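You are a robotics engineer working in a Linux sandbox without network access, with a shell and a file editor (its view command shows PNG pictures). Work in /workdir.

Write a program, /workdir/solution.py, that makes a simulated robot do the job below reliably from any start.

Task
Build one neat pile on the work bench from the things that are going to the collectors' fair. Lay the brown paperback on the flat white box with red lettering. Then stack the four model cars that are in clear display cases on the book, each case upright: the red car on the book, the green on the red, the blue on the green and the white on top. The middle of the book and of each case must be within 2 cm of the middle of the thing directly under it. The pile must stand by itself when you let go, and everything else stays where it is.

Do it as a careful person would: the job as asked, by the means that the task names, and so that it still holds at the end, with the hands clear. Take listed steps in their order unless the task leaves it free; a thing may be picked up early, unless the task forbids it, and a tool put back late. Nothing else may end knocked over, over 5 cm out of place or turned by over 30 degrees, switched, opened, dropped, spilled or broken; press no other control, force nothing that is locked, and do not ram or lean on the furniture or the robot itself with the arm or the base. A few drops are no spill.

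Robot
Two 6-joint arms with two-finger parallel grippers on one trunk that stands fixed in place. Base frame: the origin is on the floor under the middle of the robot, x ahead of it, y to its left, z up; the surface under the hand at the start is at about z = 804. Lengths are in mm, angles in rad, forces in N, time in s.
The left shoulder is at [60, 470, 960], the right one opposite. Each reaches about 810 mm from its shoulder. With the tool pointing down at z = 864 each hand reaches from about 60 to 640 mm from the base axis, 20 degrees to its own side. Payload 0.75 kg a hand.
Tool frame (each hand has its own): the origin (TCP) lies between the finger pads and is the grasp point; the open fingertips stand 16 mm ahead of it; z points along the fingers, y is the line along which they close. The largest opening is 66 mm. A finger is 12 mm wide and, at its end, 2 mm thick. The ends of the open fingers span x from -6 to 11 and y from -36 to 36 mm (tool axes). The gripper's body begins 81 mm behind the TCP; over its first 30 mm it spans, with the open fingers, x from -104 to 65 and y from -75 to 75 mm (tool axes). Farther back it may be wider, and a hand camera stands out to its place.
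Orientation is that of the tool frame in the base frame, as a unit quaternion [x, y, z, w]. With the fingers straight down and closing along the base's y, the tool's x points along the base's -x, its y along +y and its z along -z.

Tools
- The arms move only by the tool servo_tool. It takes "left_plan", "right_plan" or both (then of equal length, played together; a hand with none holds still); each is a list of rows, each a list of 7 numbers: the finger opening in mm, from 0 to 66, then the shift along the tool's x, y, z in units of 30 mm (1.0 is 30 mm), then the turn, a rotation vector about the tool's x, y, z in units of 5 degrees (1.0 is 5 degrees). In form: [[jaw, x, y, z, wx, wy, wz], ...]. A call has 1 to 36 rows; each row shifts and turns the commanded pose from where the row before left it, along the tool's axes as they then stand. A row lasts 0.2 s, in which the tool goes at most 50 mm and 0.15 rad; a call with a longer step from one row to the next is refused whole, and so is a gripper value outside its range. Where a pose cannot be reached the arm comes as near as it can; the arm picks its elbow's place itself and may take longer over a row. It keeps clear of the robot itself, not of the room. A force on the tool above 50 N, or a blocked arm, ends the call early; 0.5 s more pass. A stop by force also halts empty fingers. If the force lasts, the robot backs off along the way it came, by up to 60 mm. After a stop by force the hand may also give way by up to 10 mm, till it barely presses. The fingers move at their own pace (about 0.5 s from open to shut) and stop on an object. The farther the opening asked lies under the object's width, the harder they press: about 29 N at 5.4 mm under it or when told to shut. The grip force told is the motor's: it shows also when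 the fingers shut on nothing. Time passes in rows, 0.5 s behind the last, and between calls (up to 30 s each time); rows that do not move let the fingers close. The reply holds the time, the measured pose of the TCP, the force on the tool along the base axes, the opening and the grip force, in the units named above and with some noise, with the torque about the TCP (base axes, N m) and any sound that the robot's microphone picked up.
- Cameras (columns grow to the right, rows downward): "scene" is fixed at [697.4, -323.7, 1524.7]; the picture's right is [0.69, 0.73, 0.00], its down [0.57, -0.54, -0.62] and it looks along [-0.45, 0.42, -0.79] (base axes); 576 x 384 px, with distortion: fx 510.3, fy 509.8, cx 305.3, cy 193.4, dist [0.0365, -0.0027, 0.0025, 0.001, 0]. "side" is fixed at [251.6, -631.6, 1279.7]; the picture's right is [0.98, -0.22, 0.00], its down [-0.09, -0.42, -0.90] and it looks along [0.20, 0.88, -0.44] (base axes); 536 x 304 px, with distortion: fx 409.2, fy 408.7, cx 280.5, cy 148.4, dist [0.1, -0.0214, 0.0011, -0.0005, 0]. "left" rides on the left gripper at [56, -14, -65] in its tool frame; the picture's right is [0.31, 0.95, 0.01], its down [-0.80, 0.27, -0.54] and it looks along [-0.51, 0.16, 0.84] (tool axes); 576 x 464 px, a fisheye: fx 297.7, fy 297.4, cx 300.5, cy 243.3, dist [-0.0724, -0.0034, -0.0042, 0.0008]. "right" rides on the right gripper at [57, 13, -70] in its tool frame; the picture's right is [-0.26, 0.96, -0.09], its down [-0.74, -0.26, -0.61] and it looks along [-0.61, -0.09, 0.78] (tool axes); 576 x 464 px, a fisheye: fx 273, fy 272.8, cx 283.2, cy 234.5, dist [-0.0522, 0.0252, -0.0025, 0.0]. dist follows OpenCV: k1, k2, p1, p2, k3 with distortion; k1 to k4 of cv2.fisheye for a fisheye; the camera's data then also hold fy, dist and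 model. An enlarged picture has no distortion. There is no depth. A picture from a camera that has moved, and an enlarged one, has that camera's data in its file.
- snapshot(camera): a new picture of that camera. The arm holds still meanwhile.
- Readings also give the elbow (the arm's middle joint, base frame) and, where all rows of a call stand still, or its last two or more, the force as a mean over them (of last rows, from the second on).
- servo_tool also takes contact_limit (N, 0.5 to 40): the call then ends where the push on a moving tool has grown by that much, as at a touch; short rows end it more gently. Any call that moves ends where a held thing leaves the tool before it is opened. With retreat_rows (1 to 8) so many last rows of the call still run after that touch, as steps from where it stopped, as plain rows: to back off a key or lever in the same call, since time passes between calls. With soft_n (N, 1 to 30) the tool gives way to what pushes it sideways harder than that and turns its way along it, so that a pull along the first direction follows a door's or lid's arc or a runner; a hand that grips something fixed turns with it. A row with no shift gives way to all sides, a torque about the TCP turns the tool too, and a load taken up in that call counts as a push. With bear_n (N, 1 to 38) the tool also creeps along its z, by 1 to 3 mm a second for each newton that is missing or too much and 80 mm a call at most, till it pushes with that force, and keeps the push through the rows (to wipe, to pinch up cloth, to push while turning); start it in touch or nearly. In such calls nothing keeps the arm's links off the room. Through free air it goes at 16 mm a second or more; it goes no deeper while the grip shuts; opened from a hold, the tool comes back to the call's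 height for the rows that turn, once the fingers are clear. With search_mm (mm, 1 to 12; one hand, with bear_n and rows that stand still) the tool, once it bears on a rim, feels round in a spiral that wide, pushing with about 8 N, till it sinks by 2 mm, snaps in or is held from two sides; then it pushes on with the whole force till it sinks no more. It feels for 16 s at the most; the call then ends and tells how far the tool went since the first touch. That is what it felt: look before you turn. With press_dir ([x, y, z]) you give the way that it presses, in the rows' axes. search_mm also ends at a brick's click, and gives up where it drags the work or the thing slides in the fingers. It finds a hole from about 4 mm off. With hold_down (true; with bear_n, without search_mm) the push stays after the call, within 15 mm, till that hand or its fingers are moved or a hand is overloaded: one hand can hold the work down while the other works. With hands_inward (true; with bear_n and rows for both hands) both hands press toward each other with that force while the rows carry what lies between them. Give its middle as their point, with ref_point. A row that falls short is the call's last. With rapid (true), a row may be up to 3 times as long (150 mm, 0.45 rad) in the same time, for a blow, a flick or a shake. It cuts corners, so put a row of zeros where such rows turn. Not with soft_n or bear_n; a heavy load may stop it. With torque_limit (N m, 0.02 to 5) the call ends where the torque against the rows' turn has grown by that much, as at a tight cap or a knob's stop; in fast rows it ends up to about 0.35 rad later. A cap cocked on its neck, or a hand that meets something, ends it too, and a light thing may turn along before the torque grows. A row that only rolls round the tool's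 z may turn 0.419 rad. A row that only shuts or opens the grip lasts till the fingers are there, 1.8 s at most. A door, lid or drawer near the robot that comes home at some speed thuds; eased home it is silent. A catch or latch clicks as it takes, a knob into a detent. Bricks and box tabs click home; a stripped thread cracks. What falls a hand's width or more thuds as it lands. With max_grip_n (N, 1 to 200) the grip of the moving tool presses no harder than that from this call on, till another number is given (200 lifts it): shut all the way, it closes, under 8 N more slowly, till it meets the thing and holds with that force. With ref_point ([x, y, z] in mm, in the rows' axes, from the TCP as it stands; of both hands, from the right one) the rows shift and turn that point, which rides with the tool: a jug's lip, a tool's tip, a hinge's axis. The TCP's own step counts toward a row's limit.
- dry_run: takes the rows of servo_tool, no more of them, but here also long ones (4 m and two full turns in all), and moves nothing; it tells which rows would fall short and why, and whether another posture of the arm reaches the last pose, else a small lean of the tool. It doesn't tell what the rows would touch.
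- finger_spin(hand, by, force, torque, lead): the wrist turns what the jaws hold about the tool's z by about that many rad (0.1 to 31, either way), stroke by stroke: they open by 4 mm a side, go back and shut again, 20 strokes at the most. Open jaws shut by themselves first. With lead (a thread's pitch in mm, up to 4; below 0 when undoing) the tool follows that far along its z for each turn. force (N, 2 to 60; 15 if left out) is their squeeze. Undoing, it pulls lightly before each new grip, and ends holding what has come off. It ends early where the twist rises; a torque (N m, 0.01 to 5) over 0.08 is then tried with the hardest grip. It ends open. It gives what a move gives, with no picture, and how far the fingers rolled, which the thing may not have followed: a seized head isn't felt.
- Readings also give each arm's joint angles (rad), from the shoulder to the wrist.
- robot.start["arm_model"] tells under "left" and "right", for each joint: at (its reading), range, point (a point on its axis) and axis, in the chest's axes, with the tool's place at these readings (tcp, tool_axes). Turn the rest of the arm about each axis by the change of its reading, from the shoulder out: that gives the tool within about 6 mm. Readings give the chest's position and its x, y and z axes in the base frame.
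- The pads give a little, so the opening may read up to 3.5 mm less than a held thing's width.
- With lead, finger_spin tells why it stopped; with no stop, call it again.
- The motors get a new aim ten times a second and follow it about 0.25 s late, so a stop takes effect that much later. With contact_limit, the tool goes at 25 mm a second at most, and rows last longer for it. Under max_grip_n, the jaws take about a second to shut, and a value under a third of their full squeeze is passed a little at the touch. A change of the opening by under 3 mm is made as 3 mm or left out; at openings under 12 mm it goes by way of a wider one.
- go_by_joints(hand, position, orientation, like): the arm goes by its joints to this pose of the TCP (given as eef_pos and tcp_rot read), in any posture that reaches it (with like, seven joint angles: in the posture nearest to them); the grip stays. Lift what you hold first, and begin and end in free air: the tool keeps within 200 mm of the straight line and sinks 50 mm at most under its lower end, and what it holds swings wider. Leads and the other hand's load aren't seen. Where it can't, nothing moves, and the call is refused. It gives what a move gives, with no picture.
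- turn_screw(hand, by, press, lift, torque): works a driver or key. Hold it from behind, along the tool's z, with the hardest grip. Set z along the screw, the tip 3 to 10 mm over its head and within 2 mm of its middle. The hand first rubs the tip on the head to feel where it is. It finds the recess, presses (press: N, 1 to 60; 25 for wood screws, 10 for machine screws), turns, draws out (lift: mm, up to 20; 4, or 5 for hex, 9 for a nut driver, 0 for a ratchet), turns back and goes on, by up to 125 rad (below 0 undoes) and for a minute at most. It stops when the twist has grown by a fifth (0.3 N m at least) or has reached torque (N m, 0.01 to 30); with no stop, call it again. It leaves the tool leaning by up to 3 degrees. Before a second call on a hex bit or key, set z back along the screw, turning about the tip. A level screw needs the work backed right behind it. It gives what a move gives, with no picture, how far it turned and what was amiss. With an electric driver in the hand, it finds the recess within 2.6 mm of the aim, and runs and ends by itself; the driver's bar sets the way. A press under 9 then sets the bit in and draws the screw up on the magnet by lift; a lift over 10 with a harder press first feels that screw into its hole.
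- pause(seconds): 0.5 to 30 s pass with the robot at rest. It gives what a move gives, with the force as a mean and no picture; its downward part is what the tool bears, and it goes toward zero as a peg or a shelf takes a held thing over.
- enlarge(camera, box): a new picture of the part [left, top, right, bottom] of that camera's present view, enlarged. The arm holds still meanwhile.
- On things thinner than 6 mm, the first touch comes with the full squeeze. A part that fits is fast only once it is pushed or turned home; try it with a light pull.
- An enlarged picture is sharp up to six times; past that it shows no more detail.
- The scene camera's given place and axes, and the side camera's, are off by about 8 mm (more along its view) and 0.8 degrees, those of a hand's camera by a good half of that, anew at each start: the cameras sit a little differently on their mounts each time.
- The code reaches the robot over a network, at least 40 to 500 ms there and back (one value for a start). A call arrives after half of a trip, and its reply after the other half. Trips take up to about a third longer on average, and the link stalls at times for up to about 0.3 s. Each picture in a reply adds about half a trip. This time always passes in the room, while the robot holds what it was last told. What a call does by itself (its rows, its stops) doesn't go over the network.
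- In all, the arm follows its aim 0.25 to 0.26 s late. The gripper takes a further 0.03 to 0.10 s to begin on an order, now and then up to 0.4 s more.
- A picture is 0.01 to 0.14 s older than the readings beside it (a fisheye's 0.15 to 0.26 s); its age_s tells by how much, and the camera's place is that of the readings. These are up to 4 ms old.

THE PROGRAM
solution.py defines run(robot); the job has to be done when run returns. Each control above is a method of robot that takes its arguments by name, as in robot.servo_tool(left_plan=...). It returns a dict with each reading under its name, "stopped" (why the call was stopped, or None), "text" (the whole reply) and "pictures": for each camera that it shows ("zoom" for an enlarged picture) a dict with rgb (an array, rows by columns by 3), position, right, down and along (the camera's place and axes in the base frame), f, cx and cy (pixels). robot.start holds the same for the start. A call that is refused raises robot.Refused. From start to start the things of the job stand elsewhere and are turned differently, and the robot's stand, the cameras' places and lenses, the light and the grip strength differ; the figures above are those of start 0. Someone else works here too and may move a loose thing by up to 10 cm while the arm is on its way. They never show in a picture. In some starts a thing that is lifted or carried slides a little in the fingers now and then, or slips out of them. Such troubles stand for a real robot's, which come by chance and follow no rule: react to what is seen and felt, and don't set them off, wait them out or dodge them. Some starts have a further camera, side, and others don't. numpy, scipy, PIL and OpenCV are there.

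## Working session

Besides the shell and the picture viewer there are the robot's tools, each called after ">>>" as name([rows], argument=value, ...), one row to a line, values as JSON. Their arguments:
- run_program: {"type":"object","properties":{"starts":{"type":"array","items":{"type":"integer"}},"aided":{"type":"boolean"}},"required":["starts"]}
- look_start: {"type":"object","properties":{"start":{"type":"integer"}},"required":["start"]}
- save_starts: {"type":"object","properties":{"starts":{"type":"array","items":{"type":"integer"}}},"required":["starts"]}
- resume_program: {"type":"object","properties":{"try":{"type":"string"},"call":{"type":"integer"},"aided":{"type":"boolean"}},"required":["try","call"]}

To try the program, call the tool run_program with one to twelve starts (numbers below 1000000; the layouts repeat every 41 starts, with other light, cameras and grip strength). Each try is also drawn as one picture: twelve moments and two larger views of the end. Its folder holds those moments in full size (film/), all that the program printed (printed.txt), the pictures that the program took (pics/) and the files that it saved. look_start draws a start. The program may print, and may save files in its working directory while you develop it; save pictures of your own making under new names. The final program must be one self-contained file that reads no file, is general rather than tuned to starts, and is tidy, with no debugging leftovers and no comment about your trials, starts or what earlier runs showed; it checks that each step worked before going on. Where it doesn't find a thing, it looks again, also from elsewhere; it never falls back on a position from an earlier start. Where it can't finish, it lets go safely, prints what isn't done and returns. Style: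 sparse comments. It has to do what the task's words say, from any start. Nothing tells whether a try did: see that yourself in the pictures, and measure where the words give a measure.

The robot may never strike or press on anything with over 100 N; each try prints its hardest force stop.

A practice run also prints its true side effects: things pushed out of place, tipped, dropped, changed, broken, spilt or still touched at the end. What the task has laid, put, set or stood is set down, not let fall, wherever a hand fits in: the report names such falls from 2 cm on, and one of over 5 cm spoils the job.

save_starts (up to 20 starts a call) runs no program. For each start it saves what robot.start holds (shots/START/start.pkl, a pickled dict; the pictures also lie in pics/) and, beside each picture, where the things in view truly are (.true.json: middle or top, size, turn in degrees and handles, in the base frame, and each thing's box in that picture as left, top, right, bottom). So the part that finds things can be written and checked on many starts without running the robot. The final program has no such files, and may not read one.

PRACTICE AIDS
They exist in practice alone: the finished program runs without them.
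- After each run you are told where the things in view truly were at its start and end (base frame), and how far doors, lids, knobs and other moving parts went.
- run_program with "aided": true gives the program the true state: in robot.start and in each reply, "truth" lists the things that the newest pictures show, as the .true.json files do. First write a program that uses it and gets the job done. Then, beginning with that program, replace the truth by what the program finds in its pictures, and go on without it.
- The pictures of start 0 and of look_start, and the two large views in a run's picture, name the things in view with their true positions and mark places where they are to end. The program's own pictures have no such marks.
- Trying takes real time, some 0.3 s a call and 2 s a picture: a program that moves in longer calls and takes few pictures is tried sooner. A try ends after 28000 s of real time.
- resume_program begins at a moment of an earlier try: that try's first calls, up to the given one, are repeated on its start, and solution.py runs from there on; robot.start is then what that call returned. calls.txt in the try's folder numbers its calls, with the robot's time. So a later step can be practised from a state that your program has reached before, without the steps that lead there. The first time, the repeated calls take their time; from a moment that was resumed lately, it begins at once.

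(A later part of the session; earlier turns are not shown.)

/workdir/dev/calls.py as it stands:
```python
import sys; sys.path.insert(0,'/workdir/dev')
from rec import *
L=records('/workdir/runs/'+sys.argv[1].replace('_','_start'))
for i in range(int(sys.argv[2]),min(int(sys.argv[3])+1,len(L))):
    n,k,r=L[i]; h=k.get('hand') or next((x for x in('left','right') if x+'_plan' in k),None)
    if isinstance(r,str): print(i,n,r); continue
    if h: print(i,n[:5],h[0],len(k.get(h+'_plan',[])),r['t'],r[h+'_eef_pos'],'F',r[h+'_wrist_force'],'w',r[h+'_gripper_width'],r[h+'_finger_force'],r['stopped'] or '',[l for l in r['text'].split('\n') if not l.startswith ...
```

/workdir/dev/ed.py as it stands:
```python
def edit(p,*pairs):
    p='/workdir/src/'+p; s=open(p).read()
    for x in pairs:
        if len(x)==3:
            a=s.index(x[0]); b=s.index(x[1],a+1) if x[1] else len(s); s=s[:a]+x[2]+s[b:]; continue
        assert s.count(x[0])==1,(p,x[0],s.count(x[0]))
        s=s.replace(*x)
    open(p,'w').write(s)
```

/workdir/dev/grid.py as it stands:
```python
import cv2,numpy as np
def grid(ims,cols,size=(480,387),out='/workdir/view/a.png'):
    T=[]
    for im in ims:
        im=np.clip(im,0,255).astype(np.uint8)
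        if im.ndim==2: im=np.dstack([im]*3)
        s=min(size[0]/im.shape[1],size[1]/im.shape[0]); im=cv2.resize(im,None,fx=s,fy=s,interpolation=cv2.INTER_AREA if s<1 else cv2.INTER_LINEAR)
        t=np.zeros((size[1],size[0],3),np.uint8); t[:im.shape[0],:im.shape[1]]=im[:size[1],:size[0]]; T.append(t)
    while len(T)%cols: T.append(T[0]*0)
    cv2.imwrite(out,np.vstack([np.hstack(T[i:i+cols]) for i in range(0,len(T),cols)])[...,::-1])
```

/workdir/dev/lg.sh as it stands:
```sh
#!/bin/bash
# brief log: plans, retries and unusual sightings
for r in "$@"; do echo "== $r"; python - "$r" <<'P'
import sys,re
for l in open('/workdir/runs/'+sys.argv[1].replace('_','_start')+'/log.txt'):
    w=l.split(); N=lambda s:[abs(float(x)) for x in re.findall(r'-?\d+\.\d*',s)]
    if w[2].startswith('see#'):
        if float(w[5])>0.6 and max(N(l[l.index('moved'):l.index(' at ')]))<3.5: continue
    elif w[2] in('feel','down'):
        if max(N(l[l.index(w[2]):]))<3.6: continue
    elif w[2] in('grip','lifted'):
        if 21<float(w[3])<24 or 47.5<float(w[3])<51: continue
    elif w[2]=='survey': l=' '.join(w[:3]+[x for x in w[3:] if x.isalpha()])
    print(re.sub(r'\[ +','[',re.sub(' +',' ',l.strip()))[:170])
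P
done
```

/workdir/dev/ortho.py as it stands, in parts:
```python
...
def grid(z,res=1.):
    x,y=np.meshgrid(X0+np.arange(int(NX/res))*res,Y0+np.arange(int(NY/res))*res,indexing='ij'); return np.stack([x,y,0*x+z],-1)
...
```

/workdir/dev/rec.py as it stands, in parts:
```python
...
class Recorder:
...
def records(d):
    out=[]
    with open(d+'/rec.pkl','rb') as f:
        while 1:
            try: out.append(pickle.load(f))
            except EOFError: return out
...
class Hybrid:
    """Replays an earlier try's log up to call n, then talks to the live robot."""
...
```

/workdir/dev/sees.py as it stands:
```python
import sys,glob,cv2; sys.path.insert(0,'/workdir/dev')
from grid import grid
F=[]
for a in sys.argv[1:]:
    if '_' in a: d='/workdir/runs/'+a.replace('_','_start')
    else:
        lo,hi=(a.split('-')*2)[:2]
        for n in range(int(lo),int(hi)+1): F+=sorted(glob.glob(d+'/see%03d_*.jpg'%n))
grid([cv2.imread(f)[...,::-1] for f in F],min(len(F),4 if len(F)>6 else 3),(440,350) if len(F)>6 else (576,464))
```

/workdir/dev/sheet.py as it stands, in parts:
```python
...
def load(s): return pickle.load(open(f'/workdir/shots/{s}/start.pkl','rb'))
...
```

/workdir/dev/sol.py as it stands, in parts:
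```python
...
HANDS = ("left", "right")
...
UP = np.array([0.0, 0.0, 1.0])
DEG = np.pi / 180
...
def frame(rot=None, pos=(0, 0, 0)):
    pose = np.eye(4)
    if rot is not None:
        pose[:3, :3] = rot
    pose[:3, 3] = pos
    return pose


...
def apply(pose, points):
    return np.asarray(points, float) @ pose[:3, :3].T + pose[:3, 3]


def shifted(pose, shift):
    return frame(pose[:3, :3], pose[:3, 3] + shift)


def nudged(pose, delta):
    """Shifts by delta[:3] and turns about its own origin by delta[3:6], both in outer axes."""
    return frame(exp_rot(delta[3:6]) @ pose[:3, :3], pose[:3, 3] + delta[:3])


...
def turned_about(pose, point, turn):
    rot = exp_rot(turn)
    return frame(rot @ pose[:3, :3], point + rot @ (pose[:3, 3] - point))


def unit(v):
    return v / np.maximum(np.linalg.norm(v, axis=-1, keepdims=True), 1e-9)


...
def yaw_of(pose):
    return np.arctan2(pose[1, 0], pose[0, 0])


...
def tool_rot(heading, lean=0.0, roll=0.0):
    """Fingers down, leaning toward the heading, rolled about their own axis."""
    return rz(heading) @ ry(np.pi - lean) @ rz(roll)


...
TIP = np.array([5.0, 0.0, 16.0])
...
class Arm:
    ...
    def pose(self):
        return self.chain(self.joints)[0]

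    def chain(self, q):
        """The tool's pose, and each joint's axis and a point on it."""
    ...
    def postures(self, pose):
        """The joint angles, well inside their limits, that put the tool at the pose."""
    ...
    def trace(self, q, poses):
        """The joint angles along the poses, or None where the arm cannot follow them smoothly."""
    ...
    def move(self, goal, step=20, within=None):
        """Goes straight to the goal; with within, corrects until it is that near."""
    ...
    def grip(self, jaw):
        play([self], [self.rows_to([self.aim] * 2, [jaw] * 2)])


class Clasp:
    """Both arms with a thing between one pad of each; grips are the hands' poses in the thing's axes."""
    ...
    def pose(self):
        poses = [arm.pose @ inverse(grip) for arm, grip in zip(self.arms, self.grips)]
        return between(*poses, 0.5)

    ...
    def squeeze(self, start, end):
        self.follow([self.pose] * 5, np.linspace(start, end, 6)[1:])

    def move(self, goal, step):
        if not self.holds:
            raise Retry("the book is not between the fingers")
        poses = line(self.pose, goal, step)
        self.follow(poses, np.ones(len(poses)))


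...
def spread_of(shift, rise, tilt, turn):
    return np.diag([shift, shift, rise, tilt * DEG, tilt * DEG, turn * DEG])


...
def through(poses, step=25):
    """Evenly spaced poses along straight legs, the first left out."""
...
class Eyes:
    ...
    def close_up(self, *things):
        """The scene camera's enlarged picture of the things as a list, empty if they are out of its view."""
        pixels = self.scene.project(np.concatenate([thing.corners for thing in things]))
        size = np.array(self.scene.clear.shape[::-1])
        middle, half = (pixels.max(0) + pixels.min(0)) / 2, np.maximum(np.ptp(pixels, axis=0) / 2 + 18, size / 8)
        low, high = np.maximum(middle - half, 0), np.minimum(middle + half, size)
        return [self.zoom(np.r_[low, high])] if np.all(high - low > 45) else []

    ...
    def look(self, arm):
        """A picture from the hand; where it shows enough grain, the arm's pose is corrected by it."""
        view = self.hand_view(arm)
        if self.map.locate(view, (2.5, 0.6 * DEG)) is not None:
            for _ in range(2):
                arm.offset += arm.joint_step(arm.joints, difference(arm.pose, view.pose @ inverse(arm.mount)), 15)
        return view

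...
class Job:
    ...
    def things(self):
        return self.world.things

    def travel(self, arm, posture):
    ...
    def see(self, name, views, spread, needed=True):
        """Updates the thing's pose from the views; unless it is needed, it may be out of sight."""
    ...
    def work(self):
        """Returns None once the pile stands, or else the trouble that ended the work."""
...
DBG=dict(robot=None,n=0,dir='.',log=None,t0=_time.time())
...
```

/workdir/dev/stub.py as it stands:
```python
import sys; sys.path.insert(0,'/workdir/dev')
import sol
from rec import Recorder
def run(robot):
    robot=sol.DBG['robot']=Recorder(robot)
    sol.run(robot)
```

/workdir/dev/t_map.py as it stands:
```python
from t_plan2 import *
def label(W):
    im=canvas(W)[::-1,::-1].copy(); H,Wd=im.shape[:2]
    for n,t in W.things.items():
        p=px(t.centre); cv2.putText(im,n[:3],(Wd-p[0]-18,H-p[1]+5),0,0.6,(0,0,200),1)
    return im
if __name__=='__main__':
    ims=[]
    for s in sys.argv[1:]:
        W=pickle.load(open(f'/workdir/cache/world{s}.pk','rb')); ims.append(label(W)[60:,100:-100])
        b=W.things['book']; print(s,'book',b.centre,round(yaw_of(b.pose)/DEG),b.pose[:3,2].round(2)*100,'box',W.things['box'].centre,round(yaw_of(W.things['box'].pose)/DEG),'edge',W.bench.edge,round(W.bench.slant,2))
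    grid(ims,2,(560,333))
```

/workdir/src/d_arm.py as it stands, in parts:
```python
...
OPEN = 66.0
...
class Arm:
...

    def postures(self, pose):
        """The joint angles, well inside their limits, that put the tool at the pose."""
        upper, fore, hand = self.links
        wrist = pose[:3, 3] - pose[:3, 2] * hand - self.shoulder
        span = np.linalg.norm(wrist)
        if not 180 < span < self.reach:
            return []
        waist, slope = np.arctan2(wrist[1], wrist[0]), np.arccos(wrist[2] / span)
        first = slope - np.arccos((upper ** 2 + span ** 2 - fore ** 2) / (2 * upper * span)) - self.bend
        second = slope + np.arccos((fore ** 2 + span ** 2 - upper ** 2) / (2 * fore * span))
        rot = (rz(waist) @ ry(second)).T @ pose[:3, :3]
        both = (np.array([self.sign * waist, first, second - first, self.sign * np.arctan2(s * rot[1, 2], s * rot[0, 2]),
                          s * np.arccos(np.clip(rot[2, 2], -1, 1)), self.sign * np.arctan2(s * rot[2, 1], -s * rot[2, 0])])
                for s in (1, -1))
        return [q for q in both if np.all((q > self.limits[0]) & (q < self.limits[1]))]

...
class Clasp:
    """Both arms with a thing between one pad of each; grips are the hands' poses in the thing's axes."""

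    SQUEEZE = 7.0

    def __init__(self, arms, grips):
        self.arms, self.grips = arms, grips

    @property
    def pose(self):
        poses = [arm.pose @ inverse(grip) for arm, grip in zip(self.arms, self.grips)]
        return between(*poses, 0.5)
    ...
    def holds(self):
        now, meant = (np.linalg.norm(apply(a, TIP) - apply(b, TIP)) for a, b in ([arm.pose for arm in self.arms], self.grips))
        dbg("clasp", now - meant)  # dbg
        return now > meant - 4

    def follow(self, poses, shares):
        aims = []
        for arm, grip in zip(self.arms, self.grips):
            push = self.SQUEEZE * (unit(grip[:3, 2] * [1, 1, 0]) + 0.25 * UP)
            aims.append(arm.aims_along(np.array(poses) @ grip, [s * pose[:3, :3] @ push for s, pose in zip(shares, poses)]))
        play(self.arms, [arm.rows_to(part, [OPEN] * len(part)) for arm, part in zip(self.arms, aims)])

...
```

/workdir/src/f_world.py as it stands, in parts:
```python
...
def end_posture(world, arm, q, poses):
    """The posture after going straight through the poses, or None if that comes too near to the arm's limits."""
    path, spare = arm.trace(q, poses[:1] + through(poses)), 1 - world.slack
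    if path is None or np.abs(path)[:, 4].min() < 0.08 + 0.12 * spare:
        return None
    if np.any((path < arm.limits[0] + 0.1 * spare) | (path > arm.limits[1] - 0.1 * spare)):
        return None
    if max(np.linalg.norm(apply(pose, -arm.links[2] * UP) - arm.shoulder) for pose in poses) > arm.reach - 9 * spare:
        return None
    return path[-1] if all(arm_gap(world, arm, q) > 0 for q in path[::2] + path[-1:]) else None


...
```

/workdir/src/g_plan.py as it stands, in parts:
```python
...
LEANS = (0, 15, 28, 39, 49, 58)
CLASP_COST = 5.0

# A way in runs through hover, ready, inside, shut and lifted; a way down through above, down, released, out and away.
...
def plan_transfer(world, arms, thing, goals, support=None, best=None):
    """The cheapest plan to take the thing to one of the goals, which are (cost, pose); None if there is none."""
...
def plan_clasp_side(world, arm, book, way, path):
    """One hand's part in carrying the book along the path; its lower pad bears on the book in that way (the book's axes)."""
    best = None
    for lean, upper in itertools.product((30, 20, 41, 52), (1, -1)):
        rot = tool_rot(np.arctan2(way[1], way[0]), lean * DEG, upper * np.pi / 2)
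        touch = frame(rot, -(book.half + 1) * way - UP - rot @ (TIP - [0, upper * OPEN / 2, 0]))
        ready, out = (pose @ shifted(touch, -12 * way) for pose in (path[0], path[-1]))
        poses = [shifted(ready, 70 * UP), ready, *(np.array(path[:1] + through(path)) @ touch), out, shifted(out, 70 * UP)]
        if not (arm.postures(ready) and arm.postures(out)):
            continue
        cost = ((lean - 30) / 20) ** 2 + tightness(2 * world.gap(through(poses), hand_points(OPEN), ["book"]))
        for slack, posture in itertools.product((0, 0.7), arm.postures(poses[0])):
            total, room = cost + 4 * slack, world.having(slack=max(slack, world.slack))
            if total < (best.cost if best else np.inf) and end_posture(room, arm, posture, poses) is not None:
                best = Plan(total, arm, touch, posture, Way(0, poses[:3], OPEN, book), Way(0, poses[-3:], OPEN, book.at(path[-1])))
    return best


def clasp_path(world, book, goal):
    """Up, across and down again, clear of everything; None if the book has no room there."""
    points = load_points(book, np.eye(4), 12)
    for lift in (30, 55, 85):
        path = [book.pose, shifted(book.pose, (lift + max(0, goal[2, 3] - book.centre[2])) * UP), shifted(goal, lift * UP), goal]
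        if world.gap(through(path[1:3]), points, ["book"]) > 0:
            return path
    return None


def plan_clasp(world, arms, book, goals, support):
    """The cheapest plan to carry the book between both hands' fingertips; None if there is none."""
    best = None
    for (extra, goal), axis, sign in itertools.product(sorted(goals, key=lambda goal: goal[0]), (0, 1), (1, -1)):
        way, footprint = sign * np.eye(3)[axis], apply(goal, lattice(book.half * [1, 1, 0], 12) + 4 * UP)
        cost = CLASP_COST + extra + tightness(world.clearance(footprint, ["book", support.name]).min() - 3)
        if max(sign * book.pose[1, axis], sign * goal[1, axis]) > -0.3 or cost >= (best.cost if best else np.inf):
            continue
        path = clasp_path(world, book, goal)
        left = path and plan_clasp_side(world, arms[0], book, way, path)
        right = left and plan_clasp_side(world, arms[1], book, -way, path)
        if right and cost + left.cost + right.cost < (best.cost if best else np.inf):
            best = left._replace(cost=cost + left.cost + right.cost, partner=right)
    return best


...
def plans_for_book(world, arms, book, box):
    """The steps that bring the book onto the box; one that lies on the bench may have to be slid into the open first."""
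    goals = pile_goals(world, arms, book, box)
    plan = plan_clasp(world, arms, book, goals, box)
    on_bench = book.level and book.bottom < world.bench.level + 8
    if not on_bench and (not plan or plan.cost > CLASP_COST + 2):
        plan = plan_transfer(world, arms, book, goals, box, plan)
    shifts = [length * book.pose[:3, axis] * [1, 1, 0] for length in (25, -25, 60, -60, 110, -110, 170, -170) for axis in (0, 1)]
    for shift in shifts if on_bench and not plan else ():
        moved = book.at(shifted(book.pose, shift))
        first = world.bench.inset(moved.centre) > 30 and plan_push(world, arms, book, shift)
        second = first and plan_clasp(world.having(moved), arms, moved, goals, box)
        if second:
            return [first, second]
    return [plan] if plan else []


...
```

```bash
cd /workdir && sed -i "s/^    print(re.sub/    if w[2]=='PLAN' and w[3]!='book' and float(w[5][1:].split('(')[0])<4: l=' '.join(w[:6])\n    print(re.sub/" dev/lg.sh && dev/lg.sh 018_16 018_40 018_11 018_1 | cut -c1-135 | grep -v survey
```

```text
== 018_16
[45 50s] PLAN red left c23.5(15.4 2.0) tip[26. 0. -11.] head -10>-0 pitch 62>62 jaw57 [461.5 56. 821.2] > [466. 84. 821.4] 180
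[70 85s] see#5 red share 0.54 [40, 61] moved [0.7 0.1 -3. ] [0.1 4.4 -0.2] at [468.3 83.8 842.5]
[78 96s] see#6 red share 0.97 [68, 78] moved [-4.8 2. -0.5] [-0.2 0.3 -0.1] at [461.2 86. 820.9]
[78 96s] CLASP c10.2 [62. -0. 15.] lean30 66.0 [-59. 0. 10.] lean20 66.0 [323.1 161.7 807.6] > [311.5 -50.9 838. ] 138
[86 106s] RETRY a move was stopped: stopped in row 1 (left hand): the force on the tool passed its limit at 58 N (the readings are from
[145 167s] CLASP c11.7 [62. -0. 15.] lean30 66.0 [-62. 0. 15.] lean30 66.0 [326. 213.9 808.1] > [311.6 -51. 838.4] 138
[169 194s] clasp 0.56
[170 197s] clasp 1.78
[176 207s] see#12 book share 0.45 [146, 113, 141] moved [0.8 1.3 1.6] [3.5 0.6 0.5] at [312. -53.7 874.1]
[176 207s] clasp -2.13
[187 222s] see#14 book share 0.82 [172, 174, 223] moved [-5.9 -6. 0.3] [0.5 -0.5 0.4] at [305.3 -56.6 838.7]
[187 222s] PUSH right 0.0 [4.9 5.5 0. ]
[210 248s] see#18 book share 0.80 [186, 223] moved [5.6 4.2 -0. ] [-0.3 -0.1 0.8] at [314.1 -46.9 839.3]
[210 248s] see#19 box share 0.86 [58, 61] moved [4.1 3.6 0.4] [0. -0. 0.5] at [314.9 -47.7 812.8]
[210 248s] PLAN red left c0.2(0.0
[245 290s] PLAN green right c1.5(0.0
[279 330s] PLAN blue right c0.0(0.0
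[313 372s] PLAN white right c0.2(0.0
== 018_40
[46 64s] CLASP c20.5 [70. -0. 25.] lean52 66.0 [-65. 0. 21.] lean41 66.0 [367.9 268.7 858. ] > [302.1 92.2 848.6] 91
[73 121s] clasp -1.77
[74 124s] clasp -11.2
[74 124s] clasp -11.2
[74 124s] RETRY the left arm cannot follow its path
[140 213s] CLASP c20.5 [70. -0. 25.] lean52 66.0 [-65. 0. 21.] lean41 66.0 [364.7 270.2 852.7] > [302.1 92. 848.8] 91
[163 259s] clasp -1.99
[164 262s] clasp -9.93
[164 262s] clasp -9.93
[165 264s] RETRY the book is not between the fingers
[231 352s] CLASP c14.6 [61. -0. 15.] lean30 66.0 [-65. 0. 21.] lean41 66.0 [359.3 269. 850.7] > [302. 92.1 848.7] 31
[253 394s] see#12 book share 0.82 [209] moved [1.8 -3.6 0.8] [-0. 0. 0.8] at [361. 265.5 851.3]
[261 405s] clasp 0.39
[262 409s] clasp 1.23
[269 422s] see#13 book share 0.26 [144, 155, 93] moved [0.1 -0.8 1.5] [-0.5 -2.4 -0.7] at [297. 92.6 901.8]
[269 422s] clasp -4.41
[270 425s] RETRY the book is not between the fingers
[336 515s] PUSH left 0.0 [6. 4.4 0. ]
[352 537s] PLAN red left c16.8(6.1 0.0) tip[-27. 0. -0.] head 6>36 pitch 75>75 jaw57 [438.1 191.2 831.1] > [304.6 88.3 883.3] 36
[383 581s] PLAN green right c0.6(0.0
[417 632s] PLAN blue right c0.6(0.0
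[454 686s] PLAN white right c1.3(0.0
[478 723s] see#46 white share 0.84 [43, 45] moved [0.3 0.3 -5.6] [0.2 -1.1 -0.5] at [306.4 88.1 1047.9]
[491 743s] see#51 red share 0.60 [50] moved [0. 0.6 0.1] [-0. -0. 0.] at [304.2 87.7 883.3]
[491 743s] see#52 green share 0.56 [50] moved [-0.5 0.7 0.1] [-0. 0. -0.6] at [304.9 88.3 930.5]
== 018_11
[44 60s] PLAN book left c15.3(0.8 5.3) tip[12. 34. 0.] head 9>37 pitch 17>37 jaw66 [455.1 252.7 843.5] > [325.9 62.2 839.3] 127
[66 109s] see#4 book share 0.95 [68, 187] moved [-1.1 -3.5 0.4] [-0.7 -1.6 -0.8] at [459.1 243.7 923.5]
[67 113s] RETRY a move was stopped: stopped in row 8 (left hand): the held thing left the tool; the commanded pose is now the measured 
[127 189s] plan NONE
[127 189s] RETRY no way to move the book
[183 269s] plan NONE
[183 269s] RETRY no way to move the book
[239 347s] plan NONE
[239 347s] RETRY no way to move the book
[295 424s] plan NONE
[295 424s] RETRY no way to move the book
== 018_1
[44 67s] PLAN red right c1.3(0.0
[79 139s] CLASP c10.2 [61. -0. 15.] lean30 66.0 [-58. -0. 10.] lean20 66.0 [488.8 134.5 838.9] > [340. 108.1 834.8] 22
[96 169s] see#10 book share 0.90 [152] moved [-3.3 5.5 -0.8] [0. 0. 0.4] at [485.7 139.6 838.5]
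[105 181s] clasp -2.15
[106 184s] clasp 0.6
[108 187s] RETRY a move was stopped: stopped in row 7 (right hand): the force on the tool passed its limit at 50 N (the readings are fr
[173 281s] CLASP c10.0 [61. -0. 15.] lean30 66.0 [-61. 0. 15.] lean30 66.0 [490.8 142.7 837.9] > [340.1 107.9 834.9] 22
[199 323s] clasp 0.85
[200 325s] clasp 2.18
[202 328s] RETRY a move was stopped: stopped in row 6 (right hand): the force on the tool passed its limit at 50 N (the readings are fr
[266 421s] CLASP c10.4 [61. -0. 15.] lean30 66.0 [-58. -0. 10.] lean20 66.0 [497.6 123.9 833. ] > [340. 108. 834.9] 22
[293 466s] clasp 2.05
[294 469s] clasp 0.88
[296 473s] RETRY a move was stopped: stopped in row 8 (right hand): the force on the tool passed its limit at 50 N (the readings are fr
[361 567s] PLAN book left c24.6(0.8 22.2) tip[29. 26. 0.] head -26>-68 pitch 27>25 jaw66 [501.6 125.4 830.3] > [335. 121. 834.6] 52
[367 588s] see#19 book share 0.84 [209, 223] moved [1.1 6.2 1.9] [-1.4 0.5 -0.7] at [502.7 131.6 832.2]
[384 615s] see#22 book share 0.97 [161, 183] moved [1.3 -7.6 -8.7] [5.5 5.4 0.6] at [507.4 127.7 910.1]
[388 627s] RETRY there is no place for the book
[449 717s] CLASP c10.5 [61. -0. 15.] lean30 66.0 [-58. -0. 10.] lean20 66.0 [505.8 120.2 830.2] > [340.2 108. 834.9] 22
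[457 735s] see#24 book share 0.09 [203] moved [0.9 -2.5 -0. ] [0. 0. 0.8] at [506.8 117.6 830.5]
[457 735s] RETRY the book is not where it should be
[516 821s] PLAN green right c0.6(0.0
[552 880s] PUSH left 1.0 [0.8 -25. 0. ]
[572 912s] see#33 book share 0.91 [161, 223] moved [0.1 3.8 0.2] [-0. 0.2 -1.3] at [480.2 40.1 804.9]
[572 912s] CLASP c5.5 [59. -0. 10.] lean20 66.0 [-59. 0. 10.] lean20 66.0 [480.2 40.1 804.9] > [340.5 107.4 835.2] 22
[596 947s] clasp -0.19
[597 951s] clasp 0.74
[604 964s] see#39 book share 0.35 [193, 112, 136] moved [-1.6 2.1 -2.8] [4.2 3. -1.6] at [334.8 111.7 862.7]
[604 964s] clasp 0.72
[605 968s] clasp 0.26
[607 981s] clasp -1.89
[609 986s] RETRY the book is not where it should be
[674 1082s] RETRY not found: box
[730 1165s] RETRY not found: box
[786 1244s] RETRY not found: box
[842 1325s] RETRY not found: box
```

```bash
cd /workdir && python dev/calls.py 018_16 80 87; python dev/calls.py 018_11 66 68; python dev/sees.py 018_1 39; cp view/a.png view/b.png; ls runs/018_start1/film; cd dev; python t_j.py 018_1 right 106-108 200-202
```

```text
80 go_by l 0 100.4 [342.8, 237.9, 917.3] F [11.1, -6.7, -5.1] w 66.1 0.2  
84 servo l 7 103.9 [344.3, 234.7, 861.2] F [-2.2, 4.8, 28.9] w 64.8 0.0  
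85 servo l 1 104.8 [345.5, 235.0, 860.3] F [-6.3, 5.0, 47.5] w 62.6 0.1  
86 servo l 1 105.8 [345.9, 233.7, 861.6] F [-0.2, -1.2, 4.7] w 65.5 0.1 stopped in row 1 (left hand): the force on the tool passed its limit at 58 N (the readings are from after the stop); the commanded pose is now the measured one ['stops so far: 1, the hardest at 58 N', 'stopped in row 1 (left hand): the force on the tool passed its limit at 58 N (the readings are from after the stop); the commanded pose is now the measured one']
87 servo l 13 109.0 [343.2, 244.0, 905.3] F [-0.5, -1.5, -9.0] w 66.1 0.1  ['stops so far: 1, the hardest at 58 N']
67 servo l 20 113.3 [363.7, 203.1, 935.9] F [-0.7, 1.6, -1.1] w 0.0 16.1 stopped in row 8 (left hand): the held thing left the tool; the commanded pose is now the measured one ['stopped in row 8 (left hand): the held thing left the tool; the commanded pose is now the measured one']
68 servo l 2 114.9 [363.7, 203.1, 935.9] F [-1.2, 3.9, -0.9] w 65.7 0.2  
00_0s.png
01_37s.png
02_98s.png
03_139s.png
04_220s.png
05_306s.png
06_480s.png
07_665s.png
08_821s.png
09_961s.png
10_1183s.png
11_1325s.png
106 r read [  810  1016   812   580   864 -2656] aim- [   5 -133   -8    7   -5    3] tau [0.5 0.3 1.2 0.  0.8 0.1] F [-4.9, -4.9, 0.4] STOP
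107 r read [  810  1012   838   660   801 -2728] aim- [  3  40  -1 -14  -2   9] tau [ 0.2 -7.6 -1.9  0.7  1.8 -0.2] F [-9.3, -13.0, 13.9] 
108 r read [  810   998   881   660   789 -2733] aim- [-5  5  2 -6  9 -3] tau [ 0.9 -0.5  0.6  0.2  0.7  0. ] F [-5.0, -4.2, 1.5] 
200 r read [ 776 1010  929  881  742  192] aim- [  16 -133    3   -9    7   31] tau [-0.6 -1.  -2.2  0.3 -1.3 -0. ] F [7.2, 7.5, -0.2] STOP
201 r read [ 768 1024  904  965  714  138] aim- [  6  29   3 -15  -5   0] tau [ 2.3 -3.4  2.   0.1  3.7 -0. ] F [-17.7, -18.6, 9.4] 
202 r read [ 767 1024  901  958  725  152] aim- [ -4  18   6 -19   4  -4] tau [ 0.9 -3.5 -2.6  0.9 -0.5  0.1] F [0.9, 3.6, 4.5] 
```

View /workdir/view/b.png

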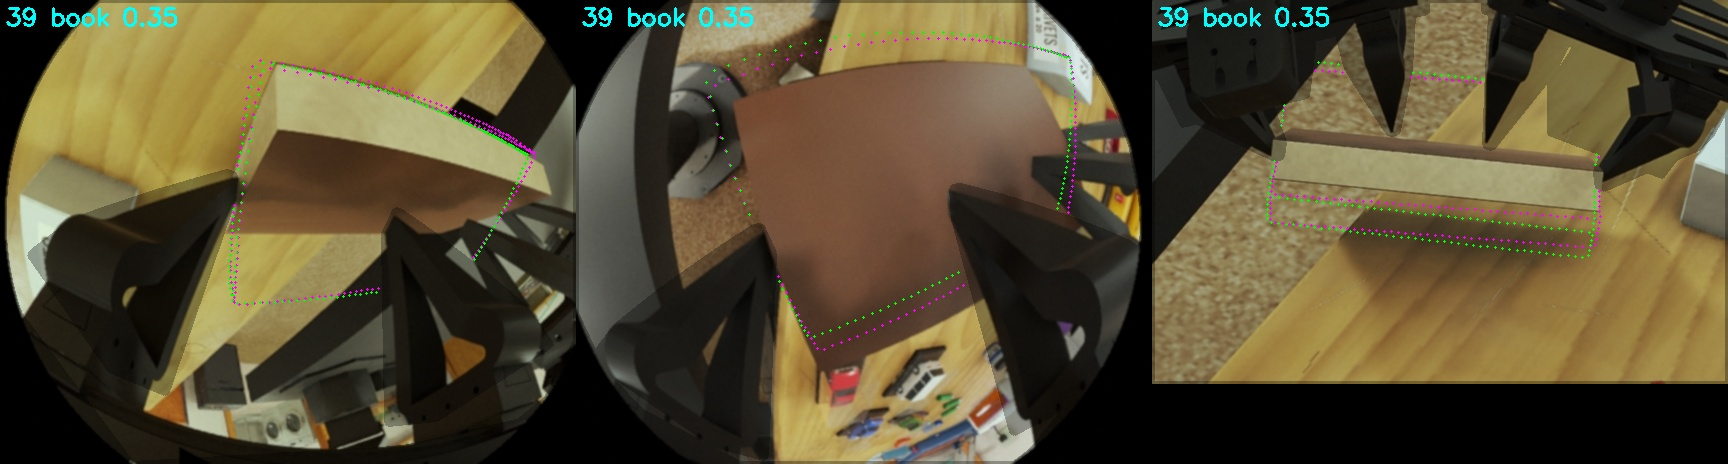

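```bash
cd /workdir && cp dev/sol.py dev/sol018.py && cat > solution.py <<'E'
import sys; sys.path.insert(0,'/workdir/dev')
import sol018 as sol, cv2, numpy as np
from sol018 import *
from rec import *
def run(robot):
    robot=sol.DBG['robot']=Recorder(Hybrid('/workdir/runs/018_start16',168,robot))
    job=Job(robot); sq=Clasp.squeeze
    def truth():
        r=robot.snapshot(camera='scene'); return [round(x) for t in r['truth'] if t['name']=='paperback' for x in t['foot_top_z']]
    def options(book,kind,lean,o):
        h=np.arctan2(0,-o[0])
        if kind=='pad':
            for r in (1,-1):
                rot=tool_rot(h,lean*DEG,r*np.pi/2); yield frame(rot,(book.half[0]+1)*o+[0,6,-1]-rot@(TIP-[0,33*r,0]))
        else:
            for r in (0,2):
                rot=tool_rot(h,lean*DEG,r*np.pi/2); lead=-1 if rot[:,0]@o>0 else 1
                if lead==(-1 if kind=='minus' else 1): yield frame(rot,book.half[0]*o+[0,6,2]-rot@[-5 if lead<0 else 11,0,16])
    def first(s,*_):
        Clasp.squeeze=sq; book=job.things['book']; outs=[unit(apply(g,TIP)*[1,0,0]) for g in s.grips]
        try:
          for kinds,lean,F in ((('pad','pad'),30,7),(('minus','pad'),35,7),(('minus','pad'),35,12),(('plus','pad'),30,7),(('plus','pad'),30,12),(('minus','minus'),35,10)):
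            for a,o in zip(job.arms,outs): a.move(shifted(a.pose,8*book.pose[:3,:3]@o),6); a.move(shifted(a.pose,70*UP))
            book=job.see('book',job.eyes.close_up(book)+[job.eyes.look(a) for a in job.arms],spread_of(5,.3,0,3))
            G=[]
            for a,o,kind in zip(job.arms,outs,kinds):
                C=[(np.abs(q-a.joints).sum(),q,t) for t in options(book,kind,lean,o) for q in a.postures(book.pose@shifted(t,8*o+70*UP)) if a.trace(q,through([a.chain(q)[0],book.pose@t]))]
                if not C: break
                _,q,t=min(C,key=lambda c:c[0]); job.travel(a,q); job.eyes.look(a)
                a.move(book.pose@shifted(t,8*o),10,1.5); job.eyes.look(a); a.move(book.pose@shifted(t,2*o),6); G.append(t)
            if len(G)<2: print(kinds,'no posture'); continue
            s=Clasp(job.arms,G); s.SQUEEZE=F; s.squeeze(0,1); out=[]
            try:
                s.move(shifted(book.pose,20*UP),4); out+=[round(np.linalg.norm(robot.last[h+'_wrist_force'])) for h in HANDS]+[truth()]
                robot.pause(seconds=6); out.append(truth())
                s.move(nudged(book.pose,np.array([0,-25,20,0,0,.2])),4); out.append(truth())
                s.move(shifted(book.pose,20*UP),4); out.append(truth()); s.move(book.pose,4)
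            except Retry as e: out.append(str(e)[:40])
            print(kinds,lean,F,out); s.squeeze(1,0)
        except Retry as e: print(e)
        raise KeyError
    Clasp.squeeze=first
    try: job.work()
    except KeyError: pass
E
```

```text
(no output)
```

>>> resume_program(try="018_start16", call=168, aided=true)

```text
start 16: the program ran to its end; ended at 1181 s after 774 calls; force stops 2, the hardest at 58 N; side effects: none; picture: runs/019_start16/film.png
truly, at the start (base frame, mm): paperback middle [317.0, 160.0, 813.0], turned 168.0 degrees; document box middle [307.0, -52.0, 817.0], turned 48.0 degrees; cased model car middle [456.0, 55.0, 826.0], turned -10.0 degrees; cased model car middle [458.0, -1.0, 826.0], turned -3.0 degrees; cased model car middle [329.0, -391.0, 826.0], turned -104.0 degrees; cased model car middle [394.0, -193.0, 826.0], turned -89.0 degrees; parts box middle [432.0, 239.0, 827.0], turned -91.0 degrees; dull fastback body shell middle [529.0, 179.0, 811.0], turned -30.0 degrees; paint jar cap middle [579.0, -83.0, 843.0], turned -100.0 degrees; paint jar middle [579.0, -83.0, 819.0], turned -100.0 degrees; dull van body shell middle [618.0, 5.0, 816.0], turned -56.0 degrees; paint jar cap middle [601.0, -148.0, 843.0], turned -125.0 degrees; paint jar middle [601.0, -148.0, 819.0], turned -125.0 degrees; wheel axle middle [666.0, 229.0, 811.0], turned -74.0 degrees; wheel axle middle [664.0, 248.0, 811.0], turned -74.0 degrees; wheel axle middle [655.0, 266.0, 811.0], turned -74.0 degrees
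truly, at the end (base frame, mm): paperback middle [301.0, -55.0, 843.0], turned 141.0 degrees; document box middle [305.0, -49.0, 817.0], turned 47.0 degrees; cased model car middle [301.0, -54.0, 878.0], turned -43.0 degrees; cased model car middle [303.0, -55.0, 925.0], turned -43.0 degrees; cased model car middle [305.0, -53.0, 972.0], turned -44.0 degrees; cased model car middle [305.0, -54.0, 1019.0], turned -44.0 degrees; resin window mould middle [514.0, -464.0, 809.0], turned -132.0 degrees; parts box middle [451.0, 233.0, 827.0], turned -109.0 degrees; rebuilt sedan middle [561.0, 414.0, 814.0], turned -57.0 degrees; flat rechargeable battery middle [556.0, -373.0, 810.0], turned 19.0 degrees; flat rechargeable battery middle [531.0, -306.0, 810.0], turned -62.0 degrees; resin window mould middle [549.0, -589.0, 809.0], turned -86.0 degrees
truly, parts that move: press lever turns from 0 (shut) to 85 (open) degrees: -0 at the start, -0 to -0 on the way, -0 at the end; buffer switch turns from -12 (shut) to 12 (open) degrees: -12 at the start, -12 to -12 on the way, -12 at the end; front wheels turns from 0 (shut) to 360 (open) degrees: -0 at the start, -0 to -0 on the way, -0 at the end; rear wheels turns from 0 (shut) to 360 (open) degrees: -0 at the start, -0 to -0 on the way, -0 at the end; rear wheels turns from 0 (shut) to 360 (open) degrees: -0 at the start, -0 to -0 on the way, -0 at the end; front wheels turns from 0 (shut) to 360 (open) degrees: -0 at the start, -0 to -0 on the way, -0 at the end; front wheels turns from 0 (shut) to 360 (open) degrees: -0 at the start, -0 to -0 on the way, -0 at the end; rear wheels turns from 0 (shut) to 360 (open) degrees: -0 at the start, -0 to -0 on the way, -0 at the end
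a move was stopped: stopped in row 1 (left hand): the force on the tool passed its limit at 58 N (the readings are from after the stop); the commanded pose is now the measured one
('pad', 'pad') 30 7 [16, 8, [822, 852], [822, 852], [822, 849], [820, 847]]
('minus', 'pad') 35 7 [13, 12, [810, 851], [802, 824], [802, 824], 'the book is not between the fingers']
('minus', 'pad') 35 12 [15, 10, [802, 867], [802, 867], [802, 873], [802, 868]]
('plus', 'pad') 30 7 [15, 13, [815, 856], [815, 857], [802, 824], 'the book is not between the fingers']
('plus', 'pad') 30 12 ['a move was stopped: stopped in row 4 (ri']
('minus', 'minus') 35 10 [14, 9, [802, 824], [802, 824], 'the book is not between the fingers']
the left arm cannot follow its path
the book is not where it should be
the book is not where it should be
the book is not where it should be
```

```bash
cd /workdir && cp dev/stub.py solution.py && awk '/^\[572/,/^\[609/' runs/018_start1/log.txt | cut -c1-130; python dev/calls.py 018_1 595 599 | cut -c1-120; python - <<'E'
import sys; sys.path.insert(0,'/workdir/dev')
from rec import *
L=records('/workdir/runs/018_start1')
for i in range(595,600): print(i,L[i][2].get('right_eef_pos'),L[i][2].get('right_wrist_force'))
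E
python dev/sees.py 018_16 12; cp view/a.png view/b.png
```

```text
[572 912s] see#33 book share 0.91 [161, 223] moved [0.1 3.8 0.2] [-0.   0.2 -1.3] at [480.2  40.1 804.9]
[572 912s] see#34 box share 0.96 [85, 143] moved [ 0.4 -0.6  0.3] [-0.  -0.  -0.1] at [340.5 107.4 809.2]
[572 912s] CLASP c5.5 [59. -0. 10.] lean20 66.0 [-59.   0.  10.] lean20 66.0 [480.2  40.1 804.9] > [340.5 107.4 835.2] 22
[578 921s] see#35 book share 0.85 [217, 223] moved [ 0.1  0.4 -0.4] [ 0.   0.  -0.1] at [480.3  40.5 804.5]
[581 926s] see#36 book share 0.93 [198] moved [ 0.1 -0.1 -0.2] [ 0.  -0.  -0.1] at [480.4  40.4 804.2]
[587 934s] see#37 book share 0.76 [172, 120] moved [-0.2  0.6  0.2] [-0.   0.   0.4] at [480.2  41.  804.4]
[590 939s] see#38 book share 0.79 [118] moved [ 0.1  0.2 -0.1] [-0.   0.   0.4] at [480.3  41.2 804.4]
[593 943s] feel [1.  0.2 0.3]
[595 945s] feel [-0.1  0.3 -0.2]
[596 947s] clasp -0.19
[597 951s] clasp 0.74
[604 964s] see#39 book share 0.35 [193, 112, 136] moved [-1.6  2.1 -2.8] [ 4.2  3.  -1.6] at [334.8 111.7 862.7]
[604 964s] clasp 0.72
[605 968s] clasp 0.26
[607 981s] clasp -1.89
[609 986s] RETRY the book is not where it should be
595 servo r 2 945.3 [479.6, -30.9, 823.6] F [-21.8, -19.4, 0.9] w 65.7 0.1  ['stops so far: 3, the hardest at 50 N']
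596 servo l 5 947.3 [479.8, 99.6, 839.7] F [-17.8, 22.4, 2.0] w 66.0 1.1  ['stops so far: 3, the hardest at 50 N']
597 servo l 14 951.0 [482.0, 99.6, 907.0] F [-1.5, 4.5, -11.6] w 66.0 0.8  ['stops so far: 3, the hardest at 50 N']
598 servo l 20 956.0 [449.2, 125.0, 904.5] F [-12.6, 18.5, -3.3] w 66.0 1.0  ['stops so far: 3, the hardest at 50 N']
599 servo l 20 960.8 [397.8, 127.2, 897.2] F [21.1, -6.7, -2.4] w 66.0 0.6  ['heard: thud', 'stops so far: 3, the hardes
595 [479.6, -30.9, 823.6] [-21.8, -19.4, 0.9]
596 [478.9, -26.7, 823.9] [-19.5, -27.8, -0.7]
597 [484.6, -27.9, 894.8] [2.3, -1.4, -9.0]
598 [378.9, 13.4, 897.7] [11.3, 16.4, -1.0]
599 [276.4, 77.6, 893.8] [-13.2, -30.5, -3.4]
```

View /workdir/view/b.png

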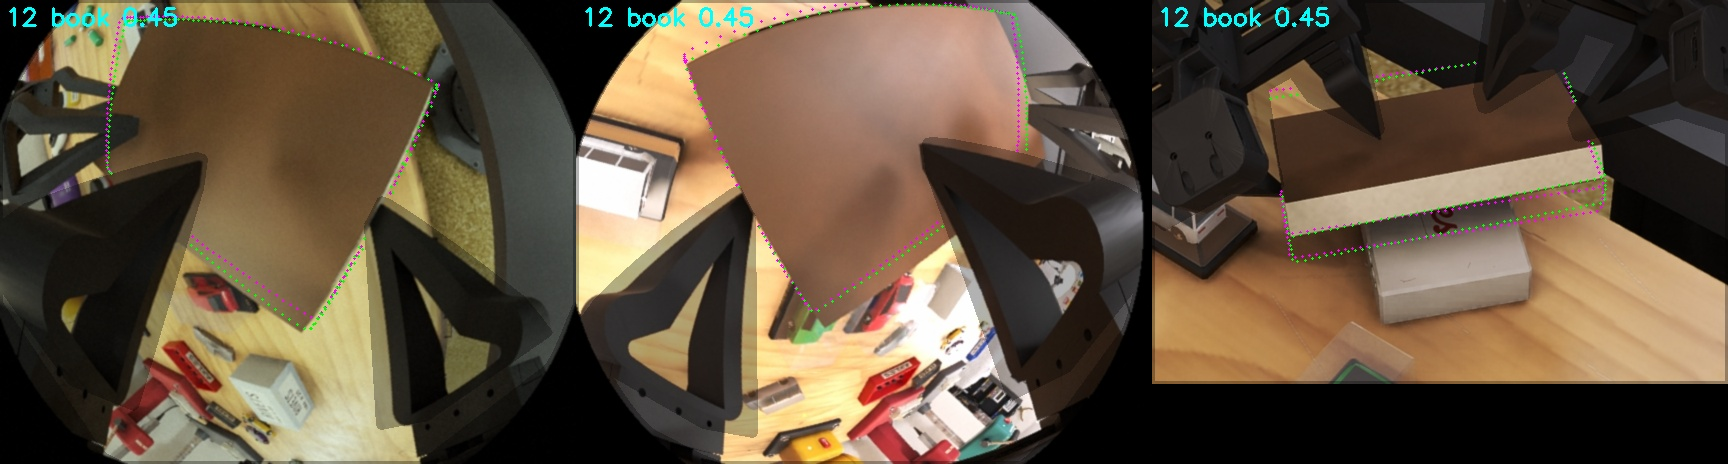

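```bash
cd /workdir && cat > /tmp/e1.py <<'E'
import sys; sys.path.insert(0,'/workdir/dev')
from ed import edit
edit('d_arm.py',("SQUEEZE = 7.0","SQUEEZE = 9.0"),("now > meant - 4","now > meant - 7"),("+ 0.25 * UP)","+ 0.2 * UP)"),
("    def postures(self, pose):",'''    def span(self, pose):
        """The wrist's distance from the shoulder."""
        return np.linalg.norm(apply(pose, -self.links[2] * UP) - self.shoulder)

    def postures(self, pose):'''))
edit('f_world.py',("max(np.linalg.norm(apply(pose, -arm.links[2] * UP) - arm.shoulder) for pose in poses)","max(map(arm.span, poses))"))
edit('g_plan.py',
("-(book.half + 1) * way - UP - rot @ (TIP - [0, upper * OPEN / 2, 0]))","3 * UP - (book.half + 1) * way - rot @ [1, -upper * OPEN / 2, TIP[2]])"),
("        poses = [shifted(ready, 70 * UP), ready, *(np.array(path[:1] + through(path)) @ touch), out, shifted(out, 70 * UP)]\n        if not (arm.postures(ready) and arm.postures(out)):",
 "        poses = [shifted(ready, 70 * UP), ready, *(np.array(path[:1] + through(path)) @ touch), out, shifted(out, 70 * UP)]\n        if not (arm.postures(ready) and arm.postures(out)) or max(map(arm.span, poses[2:-2])) > arm.reach - 16:"),
("for lift in (30, 55, 85):","for lift in (52, 85):"),
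("    plan = plan_clasp(world, arms, book, goals, box)\n","    shifts =",'''    on_bench = book.level and book.bottom < world.bench.level + 8
    plan = (not on_bench and plan_transfer(world, arms, book, goals, box)) or plan_clasp(world, arms, book, goals, box)
'''),
("cost = CLASP_COST + extra + tightness","cost = extra + 25 * (not book.level) + tightness"),
("CLASP_COST = 5.0\n",""),
)
E
python /tmp/e1.py && ./build.sh && ls runs/018_start11/*.pk runs/018_start1/*.pk && cd dev && export OMP_NUM_THREADS=1 && python - <<'E'
from t_map import *
W,arms=pickle.load(open('/workdir/runs/018_start11/w2.pk','rb')); pickle.dump(W,open('/workdir/cache/world52.pk','wb'))
b=W.things['book']; print(b.centre,yaw_of(b.pose)/DEG,b.level,b.bottom,W.bench.level)
grid([label(W)[60:,100:-100],cv2.imread(sorted(__import__('glob').glob('/workdir/runs/018_start11/film/*'))[-1])[...,::-1]],2,(560,350))
E
python t_clasp2.py 52
```

```text
runs/018_start1/w1.pk
runs/018_start1/w5.pk
runs/018_start11/w1.pk
runs/018_start11/w2.pk
runs/018_start11/w3.pk
runs/018_start11/w4.pk
runs/018_start11/w5.pk
[385.8 220.4 809.3] 110.52777820735832 True 797.5819920848852 798.1336344094741
52 [385.8 220.4 809.3] [334.4  66.9 839.3] True
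   | left | g[8, 30] r346 ['trace11/16'] | g[8, 30] r345 ['ok'] | g[8, 30] r384 ['ok', 'trace9/16'] | g[8, 30] r383 ['ok', 'trace9/16'] | g[7, 30] r305 ['trace5/16', 'trace11/16'] | g[7, 30] r304 ['trace12/16', 'trace5/16']
   | right | g[7, 30] r672 [] | g[7, 30] r664 [] | g[7, 30] r694 [] | g[7, 30] r686 [] | g[6, 30] r649 [] | g[6, 30] r641 []
```

View /workdir/view/a.png

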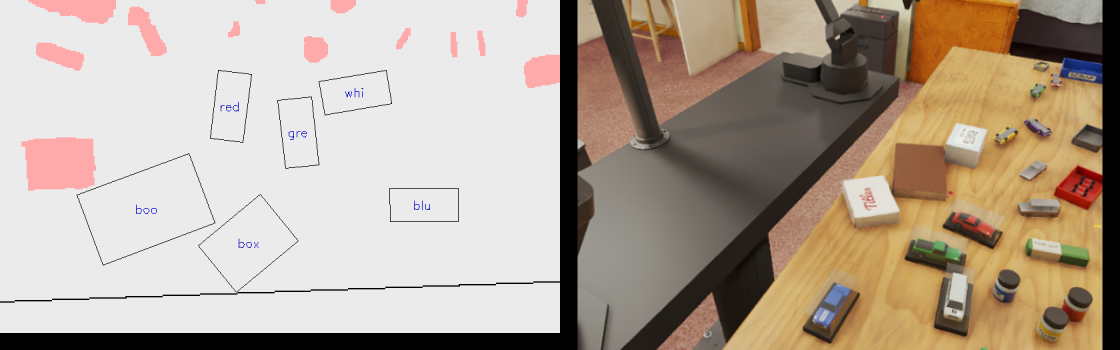

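```bash
cd /workdir && cat > solution.py <<'E'
import sys; sys.path.insert(0,'/workdir/dev')
import sol018 as sol, cv2, numpy as np
from sol018 import *
from rec import *
class Done(BaseException): pass
def run(robot):
    robot=sol.DBG['robot']=Recorder(Hybrid('/workdir/runs/018_start16',168,robot))
    job=Job(robot)
    def truth():
        r=robot.snapshot(camera='scene'); return [round(x) for t in r['truth'] if t['name']=='paperback' for x in t['foot_top_z']]
    def first(s,*_):
        Clasp.squeeze=lambda *a:None; book=job.things['book']; o=unit(apply(s.grips[0],TIP)*[1,0,0]); a,b=job.arms
        b.move(shifted(b.pose,[0,-8,0]),6); b.move(shifted(b.pose,[0,-40,120]))
        try:
          for lean,drop,full in ((45,14,0),(38,14,0),(53,15,1)):
            a.grip(66); a.move(shifted(a.pose,70*UP))
            book=job.see('book',job.eyes.close_up(book)+[job.eyes.look(a)],spread_of(8,.3,0,5))
            C=[]
            for r in (1,-1):
                rot=tool_rot(np.arctan2(0,-o[0]),lean*DEG,r*np.pi/2); spot=book.half[0]*o+(11-drop)*UP; w=drop/np.sin(lean*DEG)
                t=[frame(rot,spot-rot@[1,-r*j/2,16]) for j in (w+8,w)]; t[0]=shifted(t[0],0*o)
                C+=[(np.abs(q-a.joints).sum(),q,t) for q in a.postures(book.pose@shifted(t[0],8*o+70*UP)) if a.trace(q,through([a.chain(q)[0],book.pose@t[0]]))]
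            _,q,t=min(C,key=lambda c:c[0]); job.travel(a,q); job.eyes.look(a); a.jaw=w+10
            a.move(book.pose@shifted(t[0],6*o),10,1.5); job.eyes.look(a); a.move(book.pose@shifted(t[1],-2*o-2*UP),6); a.grip(0)
            out=[round(w),a.width,robot.last['left_finger_force']]; g=book.pose@t[1]
            if a.width>8:
                P=apply(book.pose,-book.half[0]*o-11*UP); ax=book.pose[:3,:3]@np.cross(o,UP)
                for d in (5,12,25): a.move(turned_about(g,P,d*DEG*ax),5); out+=[a.width,truth()]
                robot.pause(seconds=5); out+=[robot.last['left_gripper_width'],truth()]
                a.move(shifted(a.pose,15*UP),4); out+=['lift',a.width,truth()]
                if a.width>8: a.move(g,6)
            print(lean,out)
        except Retry as e: print(e)
        raise Done
    Clasp.squeeze=first
    try: job.work()
    except Done: pass
E
```

```text
(no output)
```

>>> resume_program(try="018_start16", call=168, aided=true)

```text
start 16: the program ran to its end; ended at 268 s after 42 calls; force stops 0; side effects: none; picture: runs/020_start16/film.png
truly, at the start (base frame, mm): paperback middle [317.0, 160.0, 813.0], turned 168.0 degrees; document box middle [307.0, -52.0, 817.0], turned 48.0 degrees; cased model car middle [456.0, 55.0, 826.0], turned -10.0 degrees; cased model car middle [458.0, -1.0, 826.0], turned -3.0 degrees; cased model car middle [329.0, -391.0, 826.0], turned -104.0 degrees; cased model car middle [394.0, -193.0, 826.0], turned -89.0 degrees; parts box middle [432.0, 239.0, 827.0], turned -91.0 degrees; dull fastback body shell middle [529.0, 179.0, 811.0], turned -30.0 degrees; paint jar cap middle [579.0, -83.0, 843.0], turned -100.0 degrees; paint jar middle [579.0, -83.0, 819.0], turned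 -100.0 degrees; dull van body shell middle [618.0, 5.0, 816.0], turned -56.0 degrees; paint jar cap middle [601.0, -148.0, 843.0], turned -125.0 degrees; paint jar middle [601.0, -148.0, 819.0], turned -125.0 degrees; wheel axle middle [666.0, 229.0, 811.0], turned -74.0 degrees; wheel axle middle [664.0, 248.0, 811.0], turned -74.0 degrees; wheel axle middle [655.0, 266.0, 811.0], turned -74.0 degrees
truly, at the end (base frame, mm): paperback middle [318.0, 156.0, 813.0], turned -167.0 degrees; document box middle [307.0, -52.0, 817.0], turned 48.0 degrees; cased model car middle [455.0, 85.0, 826.0], turned 0.0 degrees; cased model car middle [460.0, -7.0, 826.0], turned 2.0 degrees; cased model car middle [329.0, -391.0, 826.0], turned -104.0 degrees; cased model car middle [394.0, -193.0, 826.0], turned -89.0 degrees; parts box middle [432.0, 239.0, 827.0], turned -91.0 degrees; dull fastback body shell middle [529.0, 179.0, 811.0], turned -30.0 degrees; rebuilt sedan middle [561.0, 414.0, 814.0], turned -57.0 degrees; rear wheels middle [548.0, 433.0, 820.0], turned to -0.0 degrees (shut 0.0, open 360.0); wheel axle middle [645.0, 302.0, 811.0], turned -74.0 degrees; axle tray middle [656.0, 264.0, 814.0], turned -74.0 degrees; paint jar cap middle [579.0, -83.0, 843.0], turned -100.0 degrees; dull van body shell middle [618.0, 5.0, 816.0], turned -56.0 degrees; paint jar middle [579.0, -83.0, 819.0], turned -100.0 degrees; rebuilt coupe middle [604.0, 487.0, 813.0], turned -87.0 degrees
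truly, parts that move: rear wheels turns from 0 (shut) to 360 (open) degrees: -0 at the start, -0 to -0 on the way, -0 at the end; front wheels turns from 0 (shut) to 360 (open) degrees: -0 at the start, -0 to -0 on the way, -0 at the end; front wheels turns from 0 (shut) to 360 (open) degrees: -0 at the start, -0 to -0 on the way, -0 at the end; front wheels turns from 0 (shut) to 360 (open) degrees: -0 at the start, -0 to -0 on the way, -0 at the end
a move was stopped: stopped in row 1 (left hand): the force on the tool passed its limit at 58 N (the readings are from after the stop); the commanded pose is now the measured one
45 [20, 0.0, 25.2]
38 [23, 0.0, 25.6]
53 [19, 0.0, 26.4]
```

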